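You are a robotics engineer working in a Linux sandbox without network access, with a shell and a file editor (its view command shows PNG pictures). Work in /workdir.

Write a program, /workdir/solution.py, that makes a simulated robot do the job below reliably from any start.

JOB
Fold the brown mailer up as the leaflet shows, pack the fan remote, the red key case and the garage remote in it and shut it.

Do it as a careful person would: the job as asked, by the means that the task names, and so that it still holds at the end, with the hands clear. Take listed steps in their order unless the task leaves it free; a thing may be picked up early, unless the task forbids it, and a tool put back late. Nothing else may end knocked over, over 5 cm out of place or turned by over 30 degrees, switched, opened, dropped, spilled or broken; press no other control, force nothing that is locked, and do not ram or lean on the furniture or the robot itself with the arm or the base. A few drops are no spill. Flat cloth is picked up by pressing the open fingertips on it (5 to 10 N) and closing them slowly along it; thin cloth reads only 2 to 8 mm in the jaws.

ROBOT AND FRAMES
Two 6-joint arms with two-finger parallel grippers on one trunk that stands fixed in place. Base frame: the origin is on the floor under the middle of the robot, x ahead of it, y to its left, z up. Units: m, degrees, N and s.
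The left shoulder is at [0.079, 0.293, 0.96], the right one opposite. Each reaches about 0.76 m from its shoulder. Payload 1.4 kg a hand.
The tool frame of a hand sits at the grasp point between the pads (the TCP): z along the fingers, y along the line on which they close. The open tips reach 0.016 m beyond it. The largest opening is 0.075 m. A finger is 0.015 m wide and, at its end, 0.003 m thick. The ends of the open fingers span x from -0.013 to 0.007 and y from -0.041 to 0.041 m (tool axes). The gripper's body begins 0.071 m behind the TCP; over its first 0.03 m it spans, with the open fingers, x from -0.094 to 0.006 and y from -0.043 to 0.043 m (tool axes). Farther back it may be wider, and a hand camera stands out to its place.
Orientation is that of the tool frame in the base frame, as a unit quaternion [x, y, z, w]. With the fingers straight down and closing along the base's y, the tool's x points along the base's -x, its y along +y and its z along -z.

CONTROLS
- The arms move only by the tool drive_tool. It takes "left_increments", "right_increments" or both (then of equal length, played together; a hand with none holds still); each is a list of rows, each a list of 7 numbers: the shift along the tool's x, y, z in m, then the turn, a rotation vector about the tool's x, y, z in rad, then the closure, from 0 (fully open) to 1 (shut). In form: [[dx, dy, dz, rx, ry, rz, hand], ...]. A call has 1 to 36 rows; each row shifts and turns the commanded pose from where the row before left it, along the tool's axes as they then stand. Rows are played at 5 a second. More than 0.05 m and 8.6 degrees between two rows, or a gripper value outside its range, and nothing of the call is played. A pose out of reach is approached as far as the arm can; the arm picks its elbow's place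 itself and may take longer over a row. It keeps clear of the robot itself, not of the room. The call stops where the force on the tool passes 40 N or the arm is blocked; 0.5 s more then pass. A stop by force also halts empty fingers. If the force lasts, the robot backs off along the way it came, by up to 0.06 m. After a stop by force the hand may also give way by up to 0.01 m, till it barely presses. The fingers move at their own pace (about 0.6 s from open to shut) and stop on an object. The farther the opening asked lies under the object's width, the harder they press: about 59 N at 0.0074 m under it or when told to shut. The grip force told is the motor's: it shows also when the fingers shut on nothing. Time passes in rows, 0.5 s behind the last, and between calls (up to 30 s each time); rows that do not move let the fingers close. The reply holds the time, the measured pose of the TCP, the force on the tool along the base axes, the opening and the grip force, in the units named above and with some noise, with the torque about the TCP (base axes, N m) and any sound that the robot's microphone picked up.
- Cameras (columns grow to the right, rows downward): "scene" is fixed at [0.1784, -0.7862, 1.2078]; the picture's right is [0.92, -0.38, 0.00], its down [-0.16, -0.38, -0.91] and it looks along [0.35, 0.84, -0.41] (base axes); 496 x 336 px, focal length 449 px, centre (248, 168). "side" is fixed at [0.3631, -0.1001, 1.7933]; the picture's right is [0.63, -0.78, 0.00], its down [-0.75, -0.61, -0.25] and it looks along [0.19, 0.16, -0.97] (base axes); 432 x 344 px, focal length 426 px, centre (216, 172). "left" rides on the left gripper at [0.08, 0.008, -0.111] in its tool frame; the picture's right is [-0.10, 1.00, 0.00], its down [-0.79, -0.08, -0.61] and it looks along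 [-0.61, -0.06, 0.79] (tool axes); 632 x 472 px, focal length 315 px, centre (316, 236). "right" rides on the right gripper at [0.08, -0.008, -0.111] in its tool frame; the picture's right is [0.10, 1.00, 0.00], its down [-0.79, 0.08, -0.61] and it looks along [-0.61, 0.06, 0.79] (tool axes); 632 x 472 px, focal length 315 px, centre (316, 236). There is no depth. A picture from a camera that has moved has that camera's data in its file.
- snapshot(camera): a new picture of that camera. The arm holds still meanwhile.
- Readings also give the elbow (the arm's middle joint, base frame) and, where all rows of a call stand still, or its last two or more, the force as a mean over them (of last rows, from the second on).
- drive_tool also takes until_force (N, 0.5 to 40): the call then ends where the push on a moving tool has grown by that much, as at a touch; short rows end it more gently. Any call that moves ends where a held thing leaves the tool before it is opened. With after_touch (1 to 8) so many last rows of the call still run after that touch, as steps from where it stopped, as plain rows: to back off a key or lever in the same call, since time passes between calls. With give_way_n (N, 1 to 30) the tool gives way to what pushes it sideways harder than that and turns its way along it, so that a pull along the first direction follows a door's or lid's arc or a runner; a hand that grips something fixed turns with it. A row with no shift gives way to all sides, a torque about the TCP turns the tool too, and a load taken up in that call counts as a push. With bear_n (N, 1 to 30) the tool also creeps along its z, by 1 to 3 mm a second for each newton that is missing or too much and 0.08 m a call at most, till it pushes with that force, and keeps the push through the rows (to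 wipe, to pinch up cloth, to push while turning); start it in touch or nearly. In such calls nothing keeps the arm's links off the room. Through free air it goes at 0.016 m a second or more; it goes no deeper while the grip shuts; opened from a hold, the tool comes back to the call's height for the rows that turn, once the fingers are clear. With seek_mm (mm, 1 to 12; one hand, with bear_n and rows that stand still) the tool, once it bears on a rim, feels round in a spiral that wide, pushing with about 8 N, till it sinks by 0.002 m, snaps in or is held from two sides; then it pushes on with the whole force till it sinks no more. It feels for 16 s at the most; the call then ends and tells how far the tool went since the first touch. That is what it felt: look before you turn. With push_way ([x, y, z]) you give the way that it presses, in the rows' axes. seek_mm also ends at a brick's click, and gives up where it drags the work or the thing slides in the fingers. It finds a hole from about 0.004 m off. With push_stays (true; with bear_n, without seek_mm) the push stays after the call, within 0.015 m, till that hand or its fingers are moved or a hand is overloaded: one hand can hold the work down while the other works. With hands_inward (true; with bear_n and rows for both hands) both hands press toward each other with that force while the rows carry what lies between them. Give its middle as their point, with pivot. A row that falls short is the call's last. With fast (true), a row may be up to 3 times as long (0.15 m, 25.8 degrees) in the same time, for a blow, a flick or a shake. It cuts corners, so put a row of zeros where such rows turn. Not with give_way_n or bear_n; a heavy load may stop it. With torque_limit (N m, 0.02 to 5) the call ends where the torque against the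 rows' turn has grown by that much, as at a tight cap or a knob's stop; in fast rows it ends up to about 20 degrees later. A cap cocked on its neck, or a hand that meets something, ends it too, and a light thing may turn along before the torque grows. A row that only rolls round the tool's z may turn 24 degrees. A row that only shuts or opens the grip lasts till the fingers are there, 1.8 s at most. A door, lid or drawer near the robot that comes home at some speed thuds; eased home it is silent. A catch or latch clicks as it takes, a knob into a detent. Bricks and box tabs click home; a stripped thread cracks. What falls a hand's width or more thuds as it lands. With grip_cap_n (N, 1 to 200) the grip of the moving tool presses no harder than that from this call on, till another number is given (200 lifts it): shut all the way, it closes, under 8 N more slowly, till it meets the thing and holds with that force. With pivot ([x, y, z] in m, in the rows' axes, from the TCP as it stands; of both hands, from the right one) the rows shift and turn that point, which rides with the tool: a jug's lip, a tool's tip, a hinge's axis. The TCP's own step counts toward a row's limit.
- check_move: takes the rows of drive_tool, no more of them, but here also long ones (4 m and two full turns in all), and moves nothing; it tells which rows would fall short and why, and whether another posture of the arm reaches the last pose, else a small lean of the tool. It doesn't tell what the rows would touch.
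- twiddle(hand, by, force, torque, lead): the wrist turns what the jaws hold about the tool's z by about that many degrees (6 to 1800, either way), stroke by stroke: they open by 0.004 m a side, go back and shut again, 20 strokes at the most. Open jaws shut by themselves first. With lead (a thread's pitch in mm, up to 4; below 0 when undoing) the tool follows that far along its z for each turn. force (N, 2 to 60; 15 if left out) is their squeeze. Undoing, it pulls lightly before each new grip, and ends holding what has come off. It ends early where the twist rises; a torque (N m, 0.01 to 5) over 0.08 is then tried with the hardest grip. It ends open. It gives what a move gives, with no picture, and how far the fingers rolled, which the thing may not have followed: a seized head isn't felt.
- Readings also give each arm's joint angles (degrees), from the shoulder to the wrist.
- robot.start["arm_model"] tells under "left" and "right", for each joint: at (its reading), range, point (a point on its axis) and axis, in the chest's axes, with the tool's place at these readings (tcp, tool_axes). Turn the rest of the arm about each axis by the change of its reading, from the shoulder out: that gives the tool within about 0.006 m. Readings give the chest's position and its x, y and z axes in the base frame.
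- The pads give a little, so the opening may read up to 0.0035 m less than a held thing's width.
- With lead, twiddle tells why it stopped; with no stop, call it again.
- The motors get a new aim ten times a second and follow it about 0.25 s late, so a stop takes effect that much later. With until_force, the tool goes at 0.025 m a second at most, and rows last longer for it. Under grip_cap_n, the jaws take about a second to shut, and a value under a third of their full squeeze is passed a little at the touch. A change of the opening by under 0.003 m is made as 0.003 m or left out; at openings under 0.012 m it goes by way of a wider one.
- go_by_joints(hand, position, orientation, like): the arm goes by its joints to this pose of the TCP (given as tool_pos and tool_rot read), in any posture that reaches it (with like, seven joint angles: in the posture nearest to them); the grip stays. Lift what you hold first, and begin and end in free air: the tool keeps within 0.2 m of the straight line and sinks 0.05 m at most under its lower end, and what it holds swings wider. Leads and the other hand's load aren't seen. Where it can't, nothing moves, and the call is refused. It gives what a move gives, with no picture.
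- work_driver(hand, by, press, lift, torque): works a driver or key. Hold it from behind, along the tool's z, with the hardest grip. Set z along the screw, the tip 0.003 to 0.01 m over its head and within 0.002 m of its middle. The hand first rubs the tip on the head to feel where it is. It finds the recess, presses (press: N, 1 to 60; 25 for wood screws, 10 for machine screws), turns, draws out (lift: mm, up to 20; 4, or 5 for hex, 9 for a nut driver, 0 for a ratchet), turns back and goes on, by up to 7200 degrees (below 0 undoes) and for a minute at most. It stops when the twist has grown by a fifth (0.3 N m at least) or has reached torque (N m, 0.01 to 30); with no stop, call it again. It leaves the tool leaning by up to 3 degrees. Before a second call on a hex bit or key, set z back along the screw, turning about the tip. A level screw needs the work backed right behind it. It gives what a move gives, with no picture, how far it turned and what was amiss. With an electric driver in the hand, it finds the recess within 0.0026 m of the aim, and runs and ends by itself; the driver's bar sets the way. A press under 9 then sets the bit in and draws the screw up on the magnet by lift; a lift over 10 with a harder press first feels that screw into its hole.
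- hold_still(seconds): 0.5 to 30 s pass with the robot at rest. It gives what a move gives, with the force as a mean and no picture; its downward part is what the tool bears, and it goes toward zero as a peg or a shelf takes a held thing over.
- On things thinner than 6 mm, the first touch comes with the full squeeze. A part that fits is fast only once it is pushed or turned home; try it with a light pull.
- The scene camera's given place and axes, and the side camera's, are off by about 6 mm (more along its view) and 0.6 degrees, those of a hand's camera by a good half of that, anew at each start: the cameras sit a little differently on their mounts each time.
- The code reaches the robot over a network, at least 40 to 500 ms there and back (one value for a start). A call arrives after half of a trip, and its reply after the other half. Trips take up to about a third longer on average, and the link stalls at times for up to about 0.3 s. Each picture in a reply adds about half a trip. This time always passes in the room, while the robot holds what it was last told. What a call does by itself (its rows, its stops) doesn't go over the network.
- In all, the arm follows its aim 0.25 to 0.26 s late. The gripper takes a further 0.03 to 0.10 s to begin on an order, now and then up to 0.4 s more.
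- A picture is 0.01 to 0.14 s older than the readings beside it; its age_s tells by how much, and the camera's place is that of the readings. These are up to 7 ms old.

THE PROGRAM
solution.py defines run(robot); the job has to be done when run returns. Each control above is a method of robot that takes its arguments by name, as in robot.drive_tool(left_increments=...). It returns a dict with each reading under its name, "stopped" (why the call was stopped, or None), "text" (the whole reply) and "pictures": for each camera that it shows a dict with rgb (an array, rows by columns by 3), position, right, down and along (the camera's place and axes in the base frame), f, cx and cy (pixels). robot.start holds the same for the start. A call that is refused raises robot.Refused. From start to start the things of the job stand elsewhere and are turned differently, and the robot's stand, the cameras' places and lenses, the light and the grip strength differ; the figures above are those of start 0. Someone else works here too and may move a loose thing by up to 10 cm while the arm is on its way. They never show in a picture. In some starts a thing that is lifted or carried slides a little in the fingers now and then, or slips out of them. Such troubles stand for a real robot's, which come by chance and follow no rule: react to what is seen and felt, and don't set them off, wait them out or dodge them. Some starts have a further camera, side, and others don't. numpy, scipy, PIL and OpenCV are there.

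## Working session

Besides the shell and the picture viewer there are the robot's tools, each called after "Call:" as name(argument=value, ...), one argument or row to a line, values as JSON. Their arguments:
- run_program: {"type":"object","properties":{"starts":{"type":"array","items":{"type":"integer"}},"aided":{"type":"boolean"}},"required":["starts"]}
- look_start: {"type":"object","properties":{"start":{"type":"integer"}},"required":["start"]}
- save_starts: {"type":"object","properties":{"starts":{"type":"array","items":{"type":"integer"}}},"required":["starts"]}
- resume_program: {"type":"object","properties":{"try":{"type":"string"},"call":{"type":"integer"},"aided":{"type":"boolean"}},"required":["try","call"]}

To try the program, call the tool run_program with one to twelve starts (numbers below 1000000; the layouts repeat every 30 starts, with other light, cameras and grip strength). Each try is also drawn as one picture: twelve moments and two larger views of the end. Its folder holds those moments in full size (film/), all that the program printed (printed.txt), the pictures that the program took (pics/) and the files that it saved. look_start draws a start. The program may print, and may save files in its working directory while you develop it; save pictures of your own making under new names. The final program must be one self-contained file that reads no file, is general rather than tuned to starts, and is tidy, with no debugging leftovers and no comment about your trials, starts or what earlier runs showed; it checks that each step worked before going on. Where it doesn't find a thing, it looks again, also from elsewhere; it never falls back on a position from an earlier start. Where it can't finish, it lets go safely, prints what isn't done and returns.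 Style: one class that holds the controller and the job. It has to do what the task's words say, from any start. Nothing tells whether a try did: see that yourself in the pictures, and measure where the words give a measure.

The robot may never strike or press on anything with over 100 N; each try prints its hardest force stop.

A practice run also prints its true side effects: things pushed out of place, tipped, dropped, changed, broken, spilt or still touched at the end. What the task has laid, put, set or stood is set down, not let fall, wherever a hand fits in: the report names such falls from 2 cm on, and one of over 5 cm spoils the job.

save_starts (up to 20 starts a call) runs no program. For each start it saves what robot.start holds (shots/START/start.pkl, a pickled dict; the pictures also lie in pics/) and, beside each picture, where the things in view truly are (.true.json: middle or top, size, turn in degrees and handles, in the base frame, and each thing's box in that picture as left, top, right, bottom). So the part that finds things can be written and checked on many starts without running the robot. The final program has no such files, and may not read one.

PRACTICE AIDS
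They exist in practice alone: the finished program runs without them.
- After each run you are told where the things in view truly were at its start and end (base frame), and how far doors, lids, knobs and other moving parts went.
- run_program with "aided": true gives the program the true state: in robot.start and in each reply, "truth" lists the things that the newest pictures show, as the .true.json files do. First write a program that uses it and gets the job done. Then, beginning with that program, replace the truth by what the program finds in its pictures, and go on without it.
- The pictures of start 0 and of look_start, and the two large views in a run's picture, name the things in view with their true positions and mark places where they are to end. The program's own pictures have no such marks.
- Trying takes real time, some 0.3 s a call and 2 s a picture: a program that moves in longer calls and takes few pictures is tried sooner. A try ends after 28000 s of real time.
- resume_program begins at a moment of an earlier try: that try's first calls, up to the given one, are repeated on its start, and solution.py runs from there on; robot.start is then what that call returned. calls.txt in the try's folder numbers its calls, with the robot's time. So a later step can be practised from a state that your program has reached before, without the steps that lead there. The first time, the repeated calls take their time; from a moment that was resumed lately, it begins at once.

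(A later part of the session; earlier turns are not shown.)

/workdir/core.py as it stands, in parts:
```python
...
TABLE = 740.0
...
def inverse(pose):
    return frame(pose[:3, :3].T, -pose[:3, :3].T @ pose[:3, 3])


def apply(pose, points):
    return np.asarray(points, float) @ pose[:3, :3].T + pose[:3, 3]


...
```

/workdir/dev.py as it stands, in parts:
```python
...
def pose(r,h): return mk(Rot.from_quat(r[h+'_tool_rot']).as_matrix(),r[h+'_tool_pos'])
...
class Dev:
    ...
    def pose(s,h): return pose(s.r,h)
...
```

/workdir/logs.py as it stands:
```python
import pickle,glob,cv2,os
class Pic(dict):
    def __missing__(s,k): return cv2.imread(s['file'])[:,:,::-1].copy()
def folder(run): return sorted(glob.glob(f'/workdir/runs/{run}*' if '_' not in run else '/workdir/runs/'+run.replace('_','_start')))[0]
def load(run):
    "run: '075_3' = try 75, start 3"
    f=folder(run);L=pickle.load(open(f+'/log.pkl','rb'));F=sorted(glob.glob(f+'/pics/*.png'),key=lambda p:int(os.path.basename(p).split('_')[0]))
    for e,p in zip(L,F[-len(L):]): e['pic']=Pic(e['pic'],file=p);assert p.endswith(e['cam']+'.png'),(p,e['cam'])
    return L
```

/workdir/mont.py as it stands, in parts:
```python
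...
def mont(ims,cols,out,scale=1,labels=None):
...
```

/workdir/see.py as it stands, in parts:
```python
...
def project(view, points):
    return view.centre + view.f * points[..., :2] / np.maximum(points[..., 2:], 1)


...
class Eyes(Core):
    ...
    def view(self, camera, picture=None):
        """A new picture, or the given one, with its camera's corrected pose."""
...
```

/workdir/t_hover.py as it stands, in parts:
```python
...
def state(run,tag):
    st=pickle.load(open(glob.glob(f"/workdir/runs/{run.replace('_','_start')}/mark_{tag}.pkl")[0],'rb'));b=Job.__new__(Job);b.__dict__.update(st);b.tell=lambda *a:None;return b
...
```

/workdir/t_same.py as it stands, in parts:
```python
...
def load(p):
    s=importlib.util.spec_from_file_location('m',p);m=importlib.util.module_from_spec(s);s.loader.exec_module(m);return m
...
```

```bash
cd /workdir && sed -n 340,670p job.py
```

```text
        if side == LEFT:
            self.hold_wall(RIGHT)
        self.roll(side)
        self.latch(side)
        if side == RIGHT:
            self.unbrace()
        else:
            self.let_go(RIGHT)

    def seat_wall(self, side):
        """Lay the shut fingers across a standing side wall and press its tabs fully home."""
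        def aim(height, press=0.0):
            return self.at((-27, side * 86, height), facing(-90 * side, 66), 0, -press * UP, point=(5, 0, -6))

        self.outcomes = self.rolled(side)
        self.travel({side: [backed(aim(110), 60), aim(90)]}, grip_cap_n=200)
        self.confirm()
        self.move({side: [aim(66)] + [aim(66, min(30, 26 + 2 * self.attempt))] * 12}, step=6)
        self.peek(f'seated {self.hands(side)}')
        self.move({side: [aim(66), aim(90), backed(aim(110), 60)]})
        self.seated.add(side)

    def rolled(self, side):
        """How a side may be after it was rolled: home, nearly so, or sprung open."""
        home = dict.fromkeys(self.held_by(side), 90)
        sprung = {('outer', side): 54, ('top', side): 40, ('inner', side): 72}
        return [home, {**home, 'front': 83, 'back': 83}, sprung]

    @staticmethod
    def held_by(side):
        """The creases that a side's tabs hold square."""
        return ['front', 'back'] + [(name, side) for name in ROLL + EARS]

    # ---- packing --------------------------------------------------------------------------------

    def slot(self, side, name):
        """Where across the mailer a thing goes, clear of the wings, and how high: beside the others or on them."""
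        taken = FLOOR[0, self.filled.mean(0) > 0.3, 1]
        for y in side * np.array([49, -49, 0, 3, -3]):
            if np.abs(taken - y).min(initial=99) >= THINGS[name][1] / 2:
                return y, CARD
        return 0, CARD + 17

    def pack(self, name):
        """Carry a thing low to the mailer and set it down inside, clear of where the flap will come."""
        across = apply(inverse(self.box), self.things[name][:3, 3])[1]
        grip = next((grip for grip in self.grips(name, PACKING_TILTS) if grip[0] * across > 0), None)
        if grip is None:
            return self.put_aside(name)
        side, pose, hand = grip
        self.pick(name, side, pose, hand)
        x, y, _ = self.where(side)
        way = [frame(position=(-5, side * 190, height)) for height in (26, 84)]
        if x > 0 and side * y < 190:
            way.insert(0, frame(self.box[:3, :3].T @ pose[:3, :3], (x, side * 190, 26)))
        self.carry(side, [self.way_to(self.box @ stop, hand, 0)[2] for stop in way])
        y, z = self.slot(side, name)
        lean = np.clip(y / 5, -10, 10)
        middle, back = (self.at((x, y - 3.5 * side, z + 5 + abs(lean) / 3), rx(lean) @ hand) for x in (1, 9))
        self.carry(side, [raised(middle, 84 - z)])
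        self.settle(side)
        self.carry(side, [raised(middle, 30)], 12)
        self.set_down(side, back)
        self.things[name] = self.box @ frame(position=(9, y, z))

    def inside(self, pose):
        x, y, _ = apply(inverse(self.box), pose[:3, 3])
        return bool(abs(x) < 45 and abs(y) < 75)

    def look_inside(self):
        with suppress(RuntimeError):
            self.travel({RIGHT: self.at((-40, -5, 150), facing(0, 5), OPEN)})
        view = self.view(HAND[RIGHT])
        self.filled = contents(view, self.box)
        self.park()
        return view

    def check_packed(self, name):
        """See whether the mailer's contents have grown and, if not, where on the table the thing is."""
        before, view = self.filled, self.look_inside()
        self.tell(f'inbox {name} {self.filled.sum()} ' + ''.join('.#'[int(v)] for v in self.filled.mean(0)[::4] > 0.3), name)
        if self.filled.sum() >= before.sum() + 1300:
            lane = np.median(FLOOR[self.filled & ~before][:, 1])
        else:
            try:
                self.locate(name)
            except RuntimeError:
                if not self.inside(self.things[name]):
                    raise
            if not self.inside(self.things[name]):
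                return
            lane = apply(inverse(self.box), self.things[name][:3, 3])[1]
        self.packed[name] = resting_place(view, self.box, name, lane)
        self.tell(f'lies {self.packed[name]}')

    def blocks_lid(self, name):
        """Whether a packed thing lies where the flap or a wing will come."""
        (x, y, _), (length, width) = self.packed[name], THINGS[name]
        return x - length / 2 < -46 or abs(y) + width / 2 > 79

    def tidy(self, name):
        """Slide a packed thing with the fingertips toward the back wall and away from the side wall."""
        start, hand = self.packed[name], facing(0, 32)
        end = np.array([7, np.clip(start[1], -50, 50), start[2]])
        side, force = LEFT if start[1] > 0 else RIGHT, 3 * (end - start) / np.linalg.norm(end - start) - 5 * UP
        self.travel({side: [self.at(start + height * UP, hand) for height in (110, 20)]}, grip_cap_n=200)
        self.settle(side)
        pushes = [(start, 0 * UP), (start, -5 * UP), (start, force), (end, force), (end, force), (end, 0 * UP)]
        self.move({side: [self.at(point, hand, 0, push) for point, push in pushes]}, step=5)
        self.withdraw(side, 110)

    # ---- shutting -------------------------------------------------------------------------------

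    def bend_flap(self):
        """Grip the tuck flap and bend it as far as the wrist goes."""
        def aim(angle, width=0.0):
            move = folded({'back': 90, 'lid': lid - angle / 6, 'flap': angle})['flap'] @ inverse(LID_UPRIGHT)
            return self.at(apply(move, (59, -40, 207)), move[:3, :3] @ facing(90, 40), width, point=TIP)

        lid, first = self.angles['lid'], self.angles['flap']
        self.travel({RIGHT: backed(aim(first, 50), 70)})
        self.move({RIGHT: aim(first, 50)}, step=12)
        self.settle(RIGHT)
        self.grip([RIGHT], 25, 1, 6, 'the flap')
        self.move({RIGHT: [aim(angle) for angle in np.linspace(first, 90, 12)]}, swing=5)
        self.wait(6)
        self.peek(f'bent {self.hands(RIGHT)}')
        if self.read_width(RIGHT) < 1:
            raise RuntimeError('the flap slipped out of the fingers')
        loose = aim(54, 30)
        self.move({RIGHT: [aim(70), aim(54), loose, loose, backed(loose, 60), raised(backed(loose, 70), 30)]}, swing=5)
        self.angles['flap'] = 48.0

    def crease_flap(self):
        """Pinch the bent flap toward the lid, well past square, since it springs back."""
        def aim(angle, force=0.0, off=0.0):
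            pose = folded({'back': 90, 'flap': angle})['flap']
            tip = apply(pose, (272.5, -25, -1.5 - off))
            width = min(OPEN, 60 - tip[0] + np.interp(angle, [70, 110], [20, 0]))
            return self.at(tip, facing(90, 35), width, force * pose[:3, 2], 1)

        self.outcomes = [{'flap': 87}, {'flap': 45}]
        self.hold_wall(LEFT)
        self.travel({RIGHT: self.at((10, -170, 240), facing(90, 35), OPEN)}, grip_cap_n=200)
        if self.angles['flap'] < 35:
            self.bend_flap()
        first = self.angles['flap']
        self.travel({RIGHT: raised(aim(first, 0, 12), 30)}, grip_cap_n=20)
        self.move({RIGHT: aim(first, 0, 12)})
        self.move({RIGHT: [aim(angle, 4) for angle in np.linspace(first, 143, 10)]}, step=6)
        self.wait(6)
        self.peek(f'flap {self.read_width(RIGHT):.1f}')
        self.move({RIGHT: [aim(115, 1.5), aim(95), aim(85, 0, 8), raised(aim(85, 0, 8), 50)]})
        self.travel({RIGHT: self.at((0, -200, 230), facing(90, 35), OPEN)})
        self.let_go(LEFT)

    def bend_wing(self, side):
        """Grip a wing and turn it square, which spares the lid the push that a finger would give it."""
        def aim(angle, width=0.0):
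            move = folded({'back': 90, 'lid': lid, ('wing', side): angle})['wing', side] @ inverse(LID_UPRIGHT)
            return self.at(apply(move, (59, side * 103, 125)), move[:3, :3] @ facing(-90 * side, 58), width, point=TIP)

        lid, first = self.angles['lid'], self.angles['wing', side]
        self.move({side: [backed(aim(first, 50), 70), aim(first, 50)]}, step=15)
        self.settle(side)
        self.grip([side], 25, 1, 6, 'the wing')
        self.move({side: [aim(angle) for angle in np.linspace(first, 103, 14)]}, swing=5)
        self.wait(5)
        self.peek(f'bent {self.hands(side)}')
        self.move({side: [aim(80), aim(58), aim(58, 36), aim(58, 36), backed(aim(58, 36), 60)]}, swing=5)
        self.angles['wing', side] = 52.0

    def crease_wing(self, side):
        """Sweep a bent wing round with one finger and pinch it toward the lid."""
        def aim(angle, force=0.0, off=0.0):
            pose = folded({'back': 90, name: angle})[name]
            tip = apply(pose, (179, side * np.interp(angle, [60, 120], [122, 116]), -2.5 - off))
            width = min(60, 60 - tip[0] + np.interp(angle, [60, 110], [30, 0]))
            hand = facing(-90 * side, np.interp(angle, [0, 100], [56, 69]))
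            return self.at(tip, hand, width, force * pose[:3, 2], -side)

        name, self.outcomes = ('wing', side), [{('wing', side): 89}, {('wing', side): 50}]
        self.hold_wall(-side)
        self.travel({side: self.at((10, side * 220, 200), facing(-90 * side, 50), 50)}, grip_cap_n=200)
        if self.angles[name] < 45:
            self.bend_wing(side)
        first = self.angles[name]
        self.move({side: [backed(aim(first, 0, 20), 40), aim(first, 0, 20)]}, grip_cap_n=20)
        self.move({side: [aim(angle, 2) for angle in np.linspace(first, 154, 12)]}, step=8)
        self.wait(6)
        self.peek(f'wing {self.read_width(side):.1f}')
        self.move({side: [aim(125, 1), aim(105), aim(85, 0, 8), backed(aim(85, 0, 8), 70)]})
        self.let_go(-side)

    def shut_lid(self):
        """Steer the lid down with the flap pinched to it till the flap is in, then press it home."""
        def inward(lid):
            return folded({'back': 90, 'lid': lid})['lid'][:3, 2]

        def steer(lid, push=0.0, flap=121.0, off=0.0, loose=0.0):
            poses, pitch = folded({'back': 90, 'lid': lid, 'flap': flap}), ry(-0.85 * max(0, lid - 25))
            tip = apply(poses['flap'], (264.5, -10, -1.5 - off))
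            width = (apply(poses['lid'], (200, 0, 0)) - tip) @ inward(lid) / (pitch[:, 0] @ inward(lid)) - 1.5
            seating = 0 if off else np.interp(lid, [12, 24, 40], [6, 5, 0.5])
            force = push * inward(lid) - seating * poses['lid'][:3, 0]
            return self.at(tip, pitch @ facing(90, 35), width + loose - np.interp(lid, [24, 48], [0, 2]), force, 1)

        def press(lid, force):
            pose = folded({'back': 90, 'lid': lid})['lid']
            return self.at(apply(pose, (209, -10, 0)), facing(90, 35), 50, force * inward(lid), -1)

        self.outcomes = [{'lid': 89, 'flap': 90}, {'lid': 70, 'flap': 103}, {'lid': 54, 'flap': 75}]
        push, lid = 0.0, self.angles['lid']
        tucked = lid > 62 and lid + self.angles['flap'] > 160
        start = raised(press(lid, 0), 10) if tucked else steer(lid, 0, self.angles['flap'], 12, 16)
        self.travel({RIGHT: [self.at((10, -170, 240), facing(90, 35), 50), raised(start, 40)]}, grip_cap_n=20)
        self.confirm()
        self.move({RIGHT: start})
        if not tucked:
            self.move({RIGHT: steer(lid)}, step=5)
            for goal in [goal for goal in (12, 24, 36, 48, 58, 66, 72, 72) if goal > lid]:
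                arc = [steer(angle, push + (angle - lid) / 30) for angle in np.linspace(lid, goal, 4)[1:]]
                self.move({RIGHT: arc}, step=7)
                push, lid = push + (goal - lid) / 30 + 0.8 * self.lag(RIGHT, inward(goal))[1], goal
                self.peek(f'lid {goal} push {push:.1f} w {self.read_width(RIGHT):.1f}', 50 < goal < 70)
            self.move({RIGHT: press(73, push)}, step=7)
        home = press(90, min(20, 12 + 4 * self.attempt))
        self.move({RIGHT: [press(angle, push + 1) for angle in (80, 85, 90)] + [home] * 3}, step=5)
        self.wait(6)
        self.peek(f'pressed {self.hands(RIGHT)}')
        self.withdraw(RIGHT)

    # ---- the job --------------------------------------------------------------------------------

    def next_step(self):
        """The first step that is not done yet, with its arguments; None when all are."""
        angles = self.angles
        if angles['lid'] > 30 and self.tries['shut_lid',]:
            return ('shut_lid',) if angles['lid'] < 84 else None
        flat, formed = angles['back'] < 8 and not self.tries['lift_back',], ('outer', LEFT) in self.locked
        if angles['front'] > 36:
            self.site = frame(position=np.maximum(self.site[:3, 3], (self.handy + 4, -99, 0)))
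        distance, turned = offset_between(self.site, self.box)
        astray = distance > (8 if flat else 28) or abs(turned) > (2.5 if flat else 7)
        astray = astray or abs(self.box[0, 3] - self.site[0, 3]) > 17 or self.box[0, 3] < self.brink
        if astray or not formed:
            for name in self.in_the_way():
                return 'put_aside', name
        if astray:
            return ('drag',) if angles['front'] < 36 else ('shift',)
        if angles['back'] < 36:
            return ('lift_back',) if angles['back'] < 17 else ('raise_back',)
        if angles['front'] < 36:
            return ('lift_front',) if angles['front'] < 14 else ('raise_front',)
        for side in SIDES:
            if min(angles[ear, side] for ear in EARS) < 78 and angles['outer', side] < 30:
                return 'fold_ears', side
        lying = [side for side in (RIGHT, LEFT) if angles['outer', side] < 33]
        for side in lying:
            if sum(angles[name, side] for name in ROLL) < 10:
                return 'lift_side', side
        if lying:
            return 'raise_side', lying[0]
        for side in (RIGHT, LEFT):
            if ('outer', side) not in self.locked or side not in self.seated:
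                return 'seat_wall' if angles['outer', side] > 80 else 'roll_side', side
        for name in THINGS:
            if name not in self.packed:
                return 'pack', name
            if self.blocks_lid(name) and self.tries['tidy', name] < 2:
                return 'tidy', name
        for side in SIDES:
            if angles['wing', side] < 80:
                return 'crease_wing', side
        if angles['flap'] < 78:
            return ('crease_flap',)
        return ('shut_lid',)

    def take_step(self, step, *arguments):
        """Do a step, clear the view and see what came of it."""
        before, clicks, self.outcomes = dict(self.angles), self.clicks, []
        try:
            getattr(self, step)(*arguments)
        except RuntimeError as trouble:
            print(f'{step}: {trouble}')
            self.retreat()
        self.park()
        self.angles = before
        self.review(*self.outcomes, {name: before[name] for outcome in self.outcomes for name in outcome})
        self.park()
        firm = self.clicks > clicks or step == 'seat_wall' and self.attempt > 1
        if step in ('roll_side', 'seat_wall') and firm and self.angles['outer', arguments[0]] > 80:
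            self.locked.update(self.held_by(*arguments))
            self.angles.update(dict.fromkeys(self.locked, 90.0))
        if step == 'put_aside':
            self.locate(*arguments)
        if step == 'pack':
            self.check_packed(*arguments)
        if step == 'tidy':
            name, = arguments
            self.packed[name] = resting_place(self.look_inside(), self.box, name, self.packed[name][1])
            self.tell(f'lies {self.packed[name]}')

    def work(self):
        """Take steps until none is left; a step that did not work comes up again."""
        while step := self.next_step():
            self.attempt = self.tries[step]
            self.tries[step] += 1
            if self.attempt == {'drag': 24, 'shift': 24, 'shut_lid': 5}.get(step[0], 12):
                raise RuntimeError(f'{step[0]} did not succeed')
            self.take_step(*step)

    def perform(self):
        try:
            self.survey()
            self.choose_site()
            self.work()
            print(f'The mailer is folded, packed and shut, after {self.tries.total()} steps.')
        except (RuntimeError, self.robot.Refused) as trouble:
            self.retreat()
            self.park()
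            left = ['folding the mailer'] * (('outer', LEFT) not in self.locked)
            left += [f'packing the {name}' for name in THINGS if name not in self.packed] + ['shutting the lid']
            print(f'Stopped, since {trouble}. Not done: {", ".join(left)}.')
```

```bash
cd /workdir && cat t_sv.py; echo ------; cat t_g.py; echo ------; cat rig.py; echo -----; cat dev_noside.py; ls runs; ls runs/106_start30 runs/106_start30/pics | head -30
```

```text
"offline: survey's map + seek on logged pictures; hover scores"
from t_hover import *
from mont import mont
from multiprocessing import Pool
def one(a):
    run,noside=a;b=state(run,'01');old=dict(b.things);L=load(run);idx=[i for i,e in enumerate(L) if e['tag']=='' and not(noside and e['cam']=='side')]
    if noside: b.fixed=['scene'];b.lens.pop('side')
    nf=len(b.fixed);view=b.view;get=lambda i:view(L[i]['cam'],L[i]['pic']);rest=idx[nf+22:];log=[]
    class R: start=dict(pictures={L[i]['cam']:L[i]['pic'] for i in idx[:nf]})
    def v(c,p=None):
        if p: return view(c,p)
        if not rest: raise RuntimeError('more')
        return get(rest.pop(0))
    b.robot=R;b.view=v;b.go_to_look=lambda *a:None;b.calibrate=lambda:[get(i) for i in idx[nf:nf+22]];b.tell=lambda t,*a:log.append(t.split()[-1])
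    try: b.survey()
    except RuntimeError as e: log.append(str(e))
    site=b.choose_site()
    print(run,log,[round(offset_between(old[n],b.things[n])[0]) for n in THINGS],site[0,3],b.site[0,3])
    return np.ascontiguousarray(np.dstack([b.bare*160+b.open_table*90,b.bare*160+b.open_table*90,b.table*120]).astype(np.uint8)[::-1,::-1])
if __name__=='__main__':
    R=[f[5:].replace('start','') for f in sorted(glob.glob(f'runs/{sys.argv[1]}_start*'))];mont(Pool(2).map(one,[(r,int(sys.argv[2])) for r in R]),4,'v/a.png',1,R)
------
from t_hover import *
import re
b=state('103_15','21');print([round(np.degrees(np.arccos(-g[2][2,2]))) for g in b.grips('red key case',PACKING_TILTS)])
R=[]
for f in sorted(glob.glob('runs/10[013]_start*')+glob.glob('runs/097_start*')):
    run=f[5:].replace('start','');b=state(run,'end');m=re.search(r'edge (\S+) far (\S+) best (\S+)',open(f+'/trace.txt').read())
    if not m or getattr(b,'gauge',None) is None: continue
    g=apply(b.gauge,(350,-15,TABLE))[0]-350;e=float(m[1])-g;t=min((200,245,295,340),key=lambda v:abs(v-e))
    mt=np.mean([apply(b.mount[h],b.chain[h]['points'][0])[0]-b.chain[h]['points'][0][0] for h in SIDES]);R.append((g,mt,e-t,t))
R=np.array(R);print(R[np.argsort(R[:,0])].T.round().astype(int));print(np.polyfit(R[:,1],R[:,0],1),np.std(R[:,0]),np.std(R[:,0]-R[:,1]))
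------
"development harness v3: the real perception runs; truth (aided) is only printed"
import pickle,json,glob,os,sys,time,traceback
from bench import NAMES,short,showang,spheres,hand_points,panel_gap,Fake
from job import *
np.set_printoptions(precision=1,suppress=True,linewidth=170)
class Link:
    def __init__(s,robot,n=0):
        s.r=robot;s.n=n;s.start=robot.start;s.Refused=getattr(robot,'Refused',RuntimeError);s.log=[];s.truth={t['name']:t for t in robot.start.get('truth') or []};s.tag='';s.t=0;s.fresh={}
    def __getattr__(s,k):
        f=getattr(s.r,k)
        def g(**a):
            s.n+=1;r=f(**a);s.t=r.get('t',s.t)
            if k=='snapshot':
                tr={t['name']:t for t in r.get('truth') or []};s.truth.update(tr);s.fresh.update(tr);c=a['camera']
                s.log.append(dict(tag=s.tag,cam=c,pic={k:v for k,v in r['pictures'][c].items() if k!='rgb'},truth=r.get('truth'),call=s.n))
            elif k=='drive_tool': s.fresh={}
            if r.get('stopped'): print('  STOP',s.n,r['stopped'][:130])
            for l in r.get('text','').split('\n'):
                if 'sound' in l or 'heard' in l or 'out of reach' in l: print('  !',s.n,l[:170])
            return r
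        return g
class Rig:
    hush=False;peeks=1;until=None;dry=False;gauge=None;worst={};quiet=()
    def true_of(s,name):
        t=s.robot.truth.get('brown mailer' if name=='mailer' else name)
        return t and frame(rz(t['yaw']+90),[1000*t['centre'][0],1000*t['centre'][1],TABLE])
    def tell(s,text,name=None):
        if text.split()[0] in s.quiet: return
        if name and not s.dry and s.true_of(name) is not None:
            if s.gauge is None: s.gauge=s.box@inverse(s.true_of('mailer'))
            T=s.gauge@s.true_of(name);P=s.box if name=='mailer' else s.things[name];a=heading_of(inverse(T)@P)
            text+=f' | err {P[:2,3]-T[:2,3]} {(a+90)%180-90:.1f}'
        print(f'  {s.robot.n}',text)
    def view(s,camera,picture=None):
        if s.dry: return None
        v=super().view(camera,picture)
        if picture is None: s.robot.log[-1]['pose']=v.pose
        return v
    def look(s,*guesses,**kw):
        if s.dry:
            if guesses: s.angles.update(guesses[0])
            return 999
        before=dict(box=s.box,angles=dict(s.angles),locked=set(s.locked),guesses=guesses);first=len(s.robot.log);q=super().look(*guesses,**kw)
        s.robot.log[-1]['look']=dict(before,first=first,after=(s.box,dict(s.angles)),gauge=s.gauge)
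        a={NAMES[k[13:]]:t['now'] for k,t in s.robot.fresh.items() if 'now' in t and k[13:] in NAMES};named={k for g in guesses for k in g}
        txt=' '.join(f"{'*'*(k in named)}{short(k)}{a[k]:.0f}"+(f'({s.angles[k]-a[k]:+.0f})' if abs(s.angles[k]-a[k])>3 else '') for k in PANELS if k in a and (k in named or abs(s.angles[k]-a[k])>5 or (abs(a[k])>3 and k not in s.locked)))
        txt+=''.join(f' ~{short(k)}{s.angles[k]:.0f}' for k in PANELS if k in named and k not in a)
        if not s.hush or offset_between(before['box'],s.box)[0]>3.5: s.tell('?'*s.hush+f'[{first}] t{s.robot.t:.0f} q{q:.0f} {s.box[:2,3].round()} {heading_of(s.box):.0f} {txt if a else showang(s.angles)}','mailer')
        return q
    def peek(s,text,look=True):
        if s.dry or not look or not s.peeks: return s.tell('. '+text)
        first=len(s.robot.log)
        for c in (s.fixed[-s.peeks:] if isinstance(s.peeks,int) else s.peeks): s.robot.snapshot(camera=c)
        a={NAMES[k[13:]]:t['now'] for k,t in s.robot.fresh.items() if 'now' in t and k[13:] in NAMES};T=s.true_of('mailer')
        d='' if T is None or s.gauge is None else f"d{(inverse(s.box)@s.gauge@T)[:2,3].round()} {heading_of(inverse(s.box)@s.gauge@T):.0f} tilt {s.robot.truth['brown mailer']['tilt']}"
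        s.tell(f". [{first}] {text}: {showang({k:v for k,v in a.items() if abs(v-s.angles[k])>4 and k not in s.always})} {' '.join(f'{short(k)}{a[k]:.1f}' for k in s.always if k in a)} {d}")
    fine=0;always=();fines={}
    def move(s,paths,step=25.0,swing=6.5,**kw):
        if not s.fine or len(paths)>1 or (s.fine<0 and not any(isinstance(p,list) and len(p)>8 for p in paths.values())): return super().move(paths,step,swing,**kw)
        (h,aims),=paths.items();aims=aims if isinstance(aims,list) else [aims];same=all(a is aims[0] for a in aims);n=len(aims) if same else 1 if len(aims)<6 else abs(s.fine)
        for i in range(0,len(aims),n):
            super().move({h:aims[i:i+n]},step,swing,**kw);s.peek(s.hands(h))
    def hands(s,h):
        R=s.box[:3,:3].T;e=lambda h:(R@(apply(s.true_pose(h),TIP)-apply(s.aim[h].pose,TIP))).round()
        return f"{HAND[h][0]} tip{s.where(h,TIP).round()} e{e(h)} r{np.degrees(R@rotvec(s.true_pose(h)[:3,:3]@s.aim[h].pose[:3,:3].T)).round()} F{(R@s.reading[HAND[h]+'_force']).round()} w{s.read_width(h):.1f} g{s.reading[HAND[h]+'_grasp_force']:.0f} other{e(-h)}".replace('. ',' ').replace('.]',']').replace('  ',' ')
    def confirm(s):
        s.hush=True
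        try: super().confirm()
        finally: s.hush=False
    def take_step(s,*step):
        s.mark(f"{sum(s.tries.values()):02d}",step);s.fine=s.fines.get(step[0],0);super().take_step(*step)
        if s.until and s.until(s,step): raise SystemExit
    def latch(s,*a):
        super().latch(*a);s.clicks+=bool(s.dry)
    def check_packed(s,name):
        s.packed.update({name:np.array([-9,49*(1-len(s.packed)),18])}) if s.dry else super().check_packed(name)
    def locate(s,name):
        if not s.dry: super().locate(name)
    def find(s,name,views,pose,*a):
        return (pose,99) if s.dry else super().find(name,views,pose,*a)
    def views_of(s,p): return [] if s.dry else super().views_of(p)
    def mark(s,tag,step=''):
        print('==',tag,*step,'call',s.robot.n,'t',s.robot.t,f'real {time.time()-s.began:.0f}');s.robot.tag=tag
        if not s.dry: pickle.dump(dict({k:v for k,v in s.__dict__.items() if k not in('robot','began','quiet','until','peeks','fine','fines','always')},reading={k:v for k,v in s.reading.items() if k!='pictures'},calls=s.robot.n),open(f'mark_{tag}.pkl','wb'))
    def low(s,key,v,what):
        if key not in s.worst or v<s.worst[key][0]: s.worst={**s.worst,key:(v,what)}
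    def note_miss(s,h,q,miss,lean):
        if lean: s.low('STOOD',-lean,HAND[h])
        if miss>2: s.low('UNREACH',-miss,(HAND[h],np.degrees(q).round()))
        lim=s.chain[h]['range'];m=np.degrees(np.minimum(q-lim[:,0],lim[:,1]-q))
        if m.min()<-1: s.low('LIMIT',m.min(),(HAND[h],int(m.argmin())))
    def note_step(s,goals):
        s.goals={**getattr(s,'goals',s.joints),**goals}
        S={h:spheres(s,h,s.goals[h],s.aim[h].width) for h in SIDES};(p,r,n),(p2,r2,n2)=S[1],S[-1]
        D=np.linalg.norm(p[:,None]-p2,axis=2)-r[:,None]-r2;i,j=np.unravel_index(D.argmin(),D.shape)
        if D.min()<12: s.low('HANDS',D.min(),(n[i],n2[j]))
        for h,(p,r,n) in S.items():
            d=np.linalg.norm(np.maximum(np.abs(p-[-40,0,827.5])-[200,433,27.5],0),axis=1)-r
            if d.min()<12: s.low('PLATFORM',d.min(),(HAND[h],n[d.argmin()]))
            if s.dry:
                P,N=hand_points(h,s.aim[h].width);P=apply(inverse(s.box)@s.aim[h].pose,P);z=np.where([k[0]=='f' for k in N],99,P[:,2])
                if z.min()<10: s.low('TABLE',z.min(),(HAND[h],N[z.argmin()]))
                if s.dry=='touch':
                    for k,d in panel_gap(P,s.angles).items():
                        if d.min()<3: s.low(f'touch {HAND[h][0]} '+('floor' if k=='floor' else short(k)),d.min(),N[d.argmin()])
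    def drive(s,rows,**kw):
        if s.worst: print('  WARN',s.robot.n+1,'; '.join(f'{k} {v[0]:.0f} {v[1]}' for k,v in s.worst.items()));s.worst={}
        return super().drive(rows,**kw)
    def save(s):
        if not s.dry: pickle.dump(s.robot.log,open('log.pkl','wb'))
def make(Job,robot,resume=None,dry=False):
    B=type('B',(Rig,Job),{})
    if resume:
        run,tag=resume;st=pickle.load(open(glob.glob(f'/workdir/runs/{run}*/mark_{tag}.pkl')[0],'rb'));b=B.__new__(B);n=st.pop('calls');b.__dict__.update(st);b.robot=Link(robot,n)
        if dry: robot.T={h:b.command[h].copy() for h in SIDES}
    else: b=B(Link(robot))
    b.dry=dry;b.began=time.time()
    if dry: b.grip=lambda sides,*a:b.move({h:b.aim[h]._replace(width=0) for h in sides});b.settle=lambda *a,**k:None;b.true_pose=lambda h,j=None:b.aim[h].pose;b.read_width=lambda h:{'pick':41,'carry':41,'set_down':41,'hold_wall':10,'brace':2.5,'retreat':24,'pinch_up':58,'latch':13,'squeeze':13}.get(sys._getframe(1).f_code.co_name,2.5)
    return b
def trial(robot,job,resume=None,**settings):
    "runs job(d) with all prints going to trace.txt"
    out=sys.stdout;sys.stdout=open('trace.txt','w',buffering=1);d=make(Job,robot,resume);d.quiet=('sight','grip');d.__dict__.update(settings);end='ok'
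    try: job(d)
    except SystemExit: end='until'
    except Exception as e: traceback.print_exc(limit=-1 if isinstance(e,RuntimeError) else -5,file=sys.stdout);end=repr(e)
    finally: d.mark('end');d.save();sys.stdout=out
    print(end,' '.join(f"{k[0]}{''.join(str(a)[:3] for a in k[1:])}:{v}" for k,v in d.tries.items() if v>1),'| last',list(d.tries)[-1:])
def whole(d):
    d.survey();d.choose_site();d.tell('box','mailer')
    for n in THINGS: d.tell(n,n)
    d.work()
-----
import sys; sys.path.insert(0,'/workdir')
from rig import *
down=Job.set_down
def off(s,side,aim):
    if sys._getframe(1).f_code.co_name=='pack' and len(s.packed)==int(s.site[0,3]*7)%2: aim=moved(aim,s.box[:3,:3]@(-13,5*side,0))
    down(s,side,aim)
Job.set_down=off
def run(robot):
    robot.start['pictures'].pop('side',None)
    trial(robot,whole,peeks=1,until=lambda d,step:d.tries[step]>=(8 if step[0][:4] in('lift','drag','shif') else 6))
003_start0
004_start0
005_start3
005_start8
006_start3
006_start8
007_start3
008_start3
009_start3
010_start3
011_start3
012_start3
013_start3
014_start3
015_start3
016_start3
017_start3
018_start3
019_start3
020_start3
021_start3
022_start3
023_start3
024_start3
025_start3
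026_start3
027_start3
028_start3
029_start3
030_start3
031_start3
032_start3
033_start3
034_start3
035_start3
036_start3
037_start3
038_start3
039_start3
040_start3
041_start3
042_start3
043_start3
044_start3
045_start3
046_start3
047_start3
048_start3
049_start3
050_start3
051_start3
052_start3
053_start3
054_start3
055_start3
056_start3
057_start3
058_start3
059_start3
060_start3
061_start3
062_start3
063_start3
064_start3
065_start3
066_start3
067_start3
068_start3
069_start3
070_start3
071_start3
074_start0
074_start13
074_start14
074_start23
075_start0
075_start14
075_start18
075_start23
075_start3
075_start7
076_start23
076_start3
076_start7
077_start3
078_start3
079_start23
080_start23
081_start23
082_start23
083_start23
084_start23
085_start23
086_start23
087_start1
087_start2
088_start2
089_start2
090_start2
091_start2
092_start2
093_start0
093_start12
093_start15
093_start21
093_start4
093_start6
094_start12
094_start15
094_start22
094_start3
094_start9
095_start0
095_start12
095_start13
095_start22
095_start3
095_start5
096_start5
097_start0
097_start1
097_start12
097_start13
097_start2
097_start22
097_start3
097_start5
098_start12
099_start0
100_start10
100_start11
100_start14
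100_start17
100_start18
100_start20
100_start4
100_start6
100_start7
100_start8
101_start14
101_start16
101_start19
101_start21
101_start23
101_start24
101_start25
101_start26
101_start27
101_start28
101_start29
101_start8
102_start61
102_start62
102_start63
102_start64
102_start65
102_start71
102_start72
102_start73
102_start74
102_start77
102_start80
102_start82
103_start0
103_start15
103_start19
103_start23
103_start26
103_start29
103_start6
103_start9
104_start23
105_start23
106_start0
106_start12
106_start15
106_start23
106_start26
106_start27
106_start3
106_start30
runs/106_start30:
calls.txt
film
film.png
log.pkl
mark_01.pkl
mark_02.pkl
mark_03.pkl
mark_04.pkl
mark_05.pkl
mark_06.pkl
mark_07.pkl
mark_08.pkl
mark_09.pkl
mark_end.pkl
pics
printed.txt
solution.py
trace.txt

runs/106_start30/pics:
000_left.json
000_left.png
000_right.json
000_right.png
000_scene.json
000_scene.png
000_side.json
000_side.png
002_scene.json
```

```bash
cd /workdir && grep -n "def \|^[A-Z_]* = " core.py see.py | cut -c1-170; sed -n '/def confirm/,/^$/p' see.py; sed -n '/^INSIDE/,/^$/p' see.py; sed -n '/^def contents/,/^class/p' see.py
```

```text
core.py:19:SIDES = (LEFT, RIGHT)
core.py:20:HAND = {LEFT: 'left', RIGHT: 'right'}
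core.py:21:TABLE = 740.0
core.py:22:CARD = 3.0
core.py:23:OPEN = 75.0
core.py:24:UP = np.array([0.0, 0.0, 1.0])
core.py:26:TIP = np.array([-3.0, 0.0, 16.0])
core.py:27:TIP_HALF = 5.5
core.py:28:STRAIGHTEST_ELBOW = 26.0
core.py:30:JOINTS = [0, 1, 3, 4, 5, 6]
core.py:31:FRICTION = np.radians([0.3, 0.7, 0.6, 0.35, 0.38, 0.38])
core.py:32:STIFFNESS = np.array([80e3, 80e3, 80e3, 10e3, 10e3, 10e3])
core.py:35:HAND_BALLS = [(-44, 0, -200), (-44, 0, -120), (90, 0, -112)] + [(x, y, -80) for x in (-85, -2) for y in (-41, 41)]
core.py:36:RADII = np.array([30, 30, 22, 12, 12, 12, 12, 53, 50])
core.py:38:PLATFORM = np.array([(-40, 0, 827.5), (200, 433, 27.5)])
core.py:44:def turn(axis, degrees):
core.py:54:def rx(degrees):
core.py:58:def ry(degrees):
core.py:62:def rz(degrees):
core.py:66:def frame(rotation=np.eye(3), position=(0, 0, 0)):
core.py:72:def inverse(pose):
core.py:76:def apply(pose, points):
core.py:80:def rotvec(rotation):
core.py:84:def spin(vector):
core.py:88:def damped(jacobian, miss):
core.py:92:def apart(a, b):
core.py:97:def facing(heading, tilt=0.0, toward=None):
core.py:103:def aim_in(ground, position, rotation, width=0.0, force=(0, 0, 0), finger=0, point=None):
core.py:112:def moved(aim, by):
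core.py:116:def raised(aim, by):
core.py:120:def backed(aim, by):
core.py:125:def between(a, b, t):
core.py:134:def cut_pattern():
core.py:136:    def whole(half):
core.py:166:PANELS = cut_pattern()
core.py:169:def folded(angles):
core.py:180:    def __init__(self, robot):
core.py:196:    def read_chain(start, side):
core.py:207:    def forward(self, side, joints):
core.py:217:    def solve(self, side, pose, joints, low=-np.inf, high=np.inf):
core.py:230:    def read_pose(self, side):
core.py:234:    def read_joints(self, side):
core.py:238:    def read_width(self, side):
core.py:241:    def true_pose(self, side, joints=None):
core.py:246:    def joints_for(self, side, pose, near):
core.py:251:    def take_over(self, side):
core.py:256:    def at(self, *place, **details):
core.py:260:    def where(self, side, point=None):
core.py:264:    def sample(self, paths, step, swing):
core.py:278:    def rows_to(self, side, joints, width, count=1):
core.py:289:    def move(self, paths, step=25.0, swing=6.5, **options):
core.py:301:    def travel(self, paths, **options):
core.py:305:    def wait(self, seconds):
core.py:308:    def grip(self, sides, force, least, most, what):
core.py:320:    def balls(self, side, joints):
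core.py:327:    def within_reach(self, side, aims, obstacle=None):
core.py:340:    def goal_for(self, side, aim):
core.py:359:    def plan(self, steps):
core.py:372:    def note_miss(self, side, joints, miss, lean):
core.py:375:    def note_step(self, goals):
core.py:378:    def drive(self, rows, **options):
core.py:400:    def relax(self, moving):
core.py:411:    def settle(self, side, tolerance=1.5):
core.py:424:    def lag(self, side, way):
see.py:11:def label_at(labels, points):
see.py:16:def shape(outlines, thickness, spacing):
see.py:32:def slab(length, width, corner=6.0):
see.py:40:BLANK = shape([panel[3] for panel in PANELS.values()], CARD, 8.0)
see.py:41:SAGGING = ('front', 'back', ('outer', LEFT), ('outer', RIGHT))
see.py:43:THINGS = {'fan remote': (88, 40), 'red key case': (82, 42), 'garage remote': (72, 40)}
see.py:45:CELL = 5
see.py:46:GRID = np.dstack([*np.meshgrid(np.arange(100, 900, CELL), np.arange(-600, 600, CELL), indexing='ij'),
see.py:49:INSIDE = np.dstack([*np.meshgrid(np.arange(-38, 58), np.arange(-86, 87), indexing='ij'), np.full((96, 173), 18)])
see.py:50:FLOOR = INSIDE[:-14, 14:-14]
see.py:53:SHAPES = {'mailer': BLANK, **{name: slab(*size) for name, size in THINGS.items()}}
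see.py:56:def ramp(values, low, high):
see.py:60:def colours(view, name):
see.py:80:def project(view, points):
see.py:84:def pixels(image, places):
see.py:88:def contents(view, box):
see.py:95:def resting_place(view, box, name, lane):
see.py:104:def placed(poses, panel, points):
see.py:108:def nearest_panel(body, poses, rays):
see.py:118:def contour(body, poses):
see.py:134:def evidence(image, rim, places, reach):
see.py:145:def score(body, views, images, poses, reach, shifts=np.zeros((1, 3))):
see.py:158:def on_map(cells, points):
see.py:163:def search(body, views, images, poses, centre, radius, turns, step, allowed=None):
see.py:175:def fit(body, views, images, model, spread, reaches, start=None):
see.py:205:def nudge(x):
see.py:210:def slide(x):
see.py:215:def heading_of(pose):
see.py:219:def camera_pose(picture):
see.py:224:def panel_poses(box, angles):
see.py:228:def sweep_for_mailer(views, images, box, angles, grid):
see.py:233:def offset_between(a, b):
see.py:239:    def __init__(self, robot):
see.py:251:    def balance(self, camera, rgb):
see.py:262:    def view(self, camera, picture=None):
see.py:273:    def views_of(self, point):
see.py:279:    def find(self, name, views, pose, radius):
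see.py:291:        def model(x):
see.py:297:    def follow(self, views, images, box, expected):
see.py:304:        def merit(name, angle, reach):
see.py:315:        def state(x):
see.py:318:        def model(x):
see.py:326:    def look(self, *guesses, sweep=NEARBY):
see.py:343:    def confirm(self):
    def confirm(self):
        """Make sure that the mailer is still where the hands are heading."""
        box, angles = self.box, self.angles
        self.look()
        distance, angle = offset_between(box, self.box)
        self.angles = angles
        if distance > 7 or abs(angle) > 3:
            raise RuntimeError('the mailer was moved')
        self.box = box
INSIDE = np.dstack([*np.meshgrid(np.arange(-38, 58), np.arange(-86, 87), indexing='ij'), np.full((96, 173), 18)])
FLOOR = INSIDE[:-14, 14:-14]
# Grids on which the mailer is searched for: radius, turns, step.
NEARBY, ANYWHERE = (120, range(-36, 37, 6), 12), (280, range(0, 360, 8), 16)
SHAPES = {'mailer': BLANK, **{name: slab(*size) for name, size in THINGS.items()}}

def contents(view, box):
    """The square millimetres of the mailer's floor on which something lies."""
    red, blue, light = np.moveaxis(pixels(view.tint, project(view, apply(inverse(view.pose) @ box, FLOOR))), 2, 0)
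    card = (2.53 * red - 1.62 * blue > 0.8) & (red < 0.75) & (light > -2.1)
    return cv2.blur(card.astype(np.float32), (9, 9)) < 0.45


def resting_place(view, box, name, lane):
    """The middle of the top of a thing that lies lengthwise in the mailer, about `lane` across it."""
    places = project(view, apply(inverse(view.pose) @ box, INSIDE))
    foreign = np.max([pixels(colours(view, other), places)[..., 0] for other in THINGS], 0)
    match = cv2.blur(foreign - 0.5, THINGS[name][::-1], borderType=cv2.BORDER_CONSTANT)
    possible = (INSIDE[..., 0] > THINGS[name][0] / 2 - 60) & (np.abs(INSIDE[..., 1] - lane) < 15)
    return INSIDE[possible][match[possible].argmax()]


def placed(poses, panel, points):
    return np.einsum('nij,nj->ni', poses[panel, :3, :3], points) + poses[panel, :3, 3]


def nearest_panel(body, poses, rays):
    """Which panel each of a camera's rays meets first, or -1."""
    eyes = -np.einsum('pji,pj->pi', poses[:, :3, :3], poses[:, :3, 3])
    ways = rays @ poses[:, :3, :3]
    depth = (body.thickness / 2 - eyes[:, 2:]) / (ways[..., 2] + 1e-9)
    labels = label_at(body.labels, eyes[:, None] + depth[..., None] * ways)
    hit = (labels == np.arange(len(poses))[:, None]) & (depth > 0)
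    return np.where(hit.any(0), np.where(hit, depth, np.inf).argmin(0), -1)


def contour(body, poses):
    """The rim of a body whose panels have these poses in a camera's frame."""
    points, axes = placed(poses, body.panel, body.points), poses[body.panel, :3, :3]
    outward = np.einsum('nij,nj->ni', axes, body.normals)
    across = np.cross(points, np.cross(axes[:, :, 2], outward))
    across *= np.sign(np.sum(across * outward, 1))[:, None] / (np.linalg.norm(across, axis=1)[:, None] + 1e-9)
    inside, outside = np.split(nearest_panel(body, poses, np.r_[points - 2 * across, points + 2 * across]), 2)
    seen = (inside == body.panel) & (outside != body.panel) & (points[:, 2] > 60)
    bent = np.sum(axes[:, :, 2] * poses[outside, :3, 2], 1) < 0.97
    lift = np.sum((points - poses[outside, :3, 3]) * poses[outside, :3, 2], 1) - body.thickness / 2
    seen &= (outside < 0) | bent | (np.abs(lift) > 6)
    rim = body.points + np.outer(np.sign(np.sum(across * axes[:, :, 2], 1)), (0, 0, body.thickness / 2))
    across = across[seen, :2]
    return Contour(body.panel[seen], rim[seen], across / np.linalg.norm(across, axis=1)[:, None], outside[seen] >= 0)


def evidence(image, rim, places, reach):
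    """How much the picture looks like the rim at these places, judged `reach` pixels to either side of them."""
    step = reach[:, None] * rim.across
    (own, ground, light), (beyond, ground_beyond, light_beyond) = (
        np.moveaxis(pixels(image, places + sign * step), 2, 0) for sign in (-1, 1))
    shade = beyond * np.tanh(np.abs(light - light_beyond) / 0.25)
    edge = np.where(rim.backed, 0.9 * shade - 0.2 * beyond - 0.5 * ground_beyond,
                    0.5 + 0.5 * ground_beyond + 0.6 * shade - beyond)
    return own * edge - ground


def score(body, views, images, poses, reach, shifts=np.zeros((1, 3))):
    """The evidence for a body with these panel poses, for each of the shifts; `reach` in millimetres."""
    total = np.zeros(len(shifts))
    for view, image in zip(views, images):
        local = inverse(view.pose) @ poses
        rim = contour(body, local)
        if len(rim.panel):
            points = placed(local, rim.panel, rim.points)
            places = project(view, points + (shifts @ view.pose[:3, :3])[:, None])
            total += evidence(image, rim, places, np.maximum(1.3, reach * view.f / points[:, 2])).sum(1)
    return total


def on_map(cells, points):
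    index = np.clip(np.rint((points - GRID[0, 0])[..., :2] / CELL).astype(int), 0, np.array(cells.shape) - 1)
    return cells[index[..., 0], index[..., 1]]


def search(body, views, images, poses, centre, radius, turns, step, allowed=None):
    """The best of the body's places on a grid, as a move in the table's plane; `turns` are about `centre`."""
    line = step * np.arange(-(radius // step), radius // step + 1)
    shifts = np.array([(x, y, 0) for x in line for y in line])
    if allowed is not None:
        shifts = shifts[on_map(allowed, centre + shifts) | ~shifts.any(1)]
    moves = [frame(position=centre) @ frame(rz(angle)) @ frame(position=-centre) for angle in turns]
    scores = np.array([score(body, views, images, move @ poses, 0.8 * step, shifts) for move in moves])
    best = np.unravel_index(scores.argmax(), scores.shape)
    return frame(position=shifts[best[1]]) @ moves[best[0]], scores[best]


def fit(body, views, images, model, spread, reaches, start=None):
    """Draw a body's rims onto the pictures' edges.

    `model` gives, for deviations of the given spread, the panels' poses in each camera's frame.
    Returns the deviations, their covariance, and how much of the rim was found less what speaks against it.
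    """
    x = np.zeros(len(spread)) if start is None else start
    for reach in reaches:
        poses, nudged = model(x), [model(x + 0.01 * unit) for unit in np.eye(len(x))]
        normal, gradient, found = np.diag(1 / np.square(spread)), -x / np.square(spread), 0.0
        for index, (view, image) in enumerate(zip(views, images)):
            rim = contour(body, poses[index])
            if not len(rim.panel):
                continue
            points = placed(poses[index], rim.panel, rim.points)
            places, scale = project(view, points), view.f / points[:, 2]
            offsets = np.linspace(-1, 1, 21)[:, None] * np.maximum(3, reach * scale)
            probes = places + offsets[..., None] * rim.across
            strength = evidence(image, rim, probes, np.maximum(1.3, 0.2 * reach * scale))
            weights = np.maximum(strength - 0.15, 0) ** 2 * np.hanning(23)[1:-1, None]
            miss = (weights * offsets).sum(0) / (weights.sum(0) + 1e-9) / scale
            trust = np.sqrt(weights.max(0)) / (1 + (3 * miss / reach) ** 2) / 4
            shifted = np.array([project(view, placed(other[index], rim.panel, rim.points)) for other in nudged])
            slopes = np.sum((shifted - places) * rim.across, 2) / (0.01 * scale)
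            normal, gradient = normal + (slopes * trust) @ slopes.T, gradient + (slopes * trust) @ miss
            found += max(0, strength[8:13].max(0).sum())
        x = x + np.linalg.solve(normal, gradient)
    return x, np.linalg.inv(normal), found


def nudge(x):
    """A move by three lengths and a rotation vector in degrees."""
    return frame(spin(np.radians(x[3:6])), x[:3])


def slide(x):
    """A move in the table's plane: x, y and a turn."""
    return frame(rz(x[2]), (x[0], x[1], 0))


def heading_of(pose):
    return np.degrees(np.arctan2(pose[1, 0], pose[0, 0]))


def camera_pose(picture):
    axes = np.c_[picture['right'], picture['down'], picture['along']]
    return frame(Rotation.from_matrix(axes).as_matrix(), 1000 * np.array(picture['position']))


def panel_poses(box, angles):
    return box @ np.array(list(folded(angles).values()))


def sweep_for_mailer(views, images, box, angles, grid):
    """The mailer's best pose on a grid round `box`."""
    return search(BLANK, views, images, panel_poses(box, angles), box[:3, 3], *grid)[0] @ box


def offset_between(a, b):
    """How far b lies from a on the table, and by what angle it is turned."""
    return np.linalg.norm(b[:2, 3] - a[:2, 3]), heading_of(inverse(a) @ b)


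class Eyes(Core):
```

```bash
cd /workdir && cat t_hover.py | head -30; cat mont.py; ls runs/102_start61/pics | wc -l; ls runs/100_start4/pics | wc -l; ls runs/101_start8/pics | wc -l; ls runs/103_start0/pics | wc -l; nproc; cat > t_edge.py <<'E'
from t_hover import *
from mont import mont
run=sys.argv[1];b=state(run,'01');L=load(run);idx=[i for i,e in enumerate(L) if e['tag']=='']
G=np.dstack([*np.meshgrid(np.arange(260,420,1.),np.arange(-160,130,1.),indexing='ij'),np.full((160,290),TABLE)])
ims=[];names=[]
for i in idx:
    v=b.view(L[i]['cam'],L[i]['pic']);P=apply(inverse(v.pose),G);pl=project(v,P).astype(np.float32)
    im=cv2.remap(L[i]['pic']['rgb'],pl[...,0],pl[...,1],cv2.INTER_LINEAR);im[80,::4]=(255,0,0);im[94,::4]=(0,255,0)
    ims.append(np.ascontiguousarray(im[::-1,::-1]));names.append(f"{i} {L[i]['cam']} {v.pose[:3,3].round()}")
mont(ims,5,'v/a.png',1,names)
E
python t_edge.py 106_30
```

```text
import sys,pickle,glob
from rig import *
from logs import load
def state(run,tag):
    st=pickle.load(open(glob.glob(f"/workdir/runs/{run.replace('_','_start')}/mark_{tag}.pkl")[0],'rb'));b=Job.__new__(Job);b.__dict__.update(st);b.tell=lambda *a:None;return b
def views(b,L,idx): return [View(L[i]['pose'],L[i]['pic']['f'],np.array([L[i]['pic']['cx'],L[i]['pic']['cy']])-0.5,b.balance(L[i]['cam'],L[i]['pic']['rgb']),None) for i in idx]
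if __name__=='__main__':
    b=state('097_22','21');L=load('097_22');V=views(b,L,[215,216,217]);n='garage remote'
    for sel in ([0],[1],[2],[0,2],[0,1,2]):
        p,f=b.find(n,[V[i] for i in sel],b.things[n],120);print(sel,p[:2,3],heading_of(p).round(1),round(f))
import sys,pickle,numpy as np,cv2
def mont(ims,cols,out,scale=1,labels=None):
    h=max(i.shape[0] for i in ims);w=max(i.shape[1] for i in ims)
    rows=(len(ims)+cols-1)//cols;W=np.zeros((rows*h,cols*w,3),np.uint8)
    for k,i in enumerate(ims):
        i=np.ascontiguousarray(i).copy()
        if labels: cv2.putText(i,str(labels[k]),(4,16),0,0.5,(255,255,0),1,cv2.LINE_AA)
        W[k//cols*h:k//cols*h+i.shape[0],k%cols*w:k%cols*w+i.shape[1]]=i
    if scale!=1: W=cv2.resize(W,None,fx=scale,fy=scale,interpolation=cv2.INTER_CUBIC if scale>1 else cv2.INTER_AREA)
    cv2.imwrite(out,W[:,:,::-1])
if __name__=='__main__':
    import glob
    run=glob.glob(f'runs/{int(sys.argv[1]):03d}_*')[0];L=pickle.load(open(run+'/log.pkl','rb'))
    idx=eval(sys.argv[2],{'N':len(L),'L':L}) if len(sys.argv)>2 else range(len(L));idx=list(idx)
    cols=int(sys.argv[3]) if len(sys.argv)>3 else 3;sc=float(sys.argv[4]) if len(sys.argv)>4 else 1
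    ims=[L[i]['pic']['rgb'][::-1,::-1] if L[i]['cam'] in('left','right') else L[i]['pic']['rgb'] for i in idx]
    mont(ims,cols,'v/a.png',sc,[f"{i} {L[i]['cam']} {L[i]['tag']}" for i in idx])
518
676
554
168
2
```

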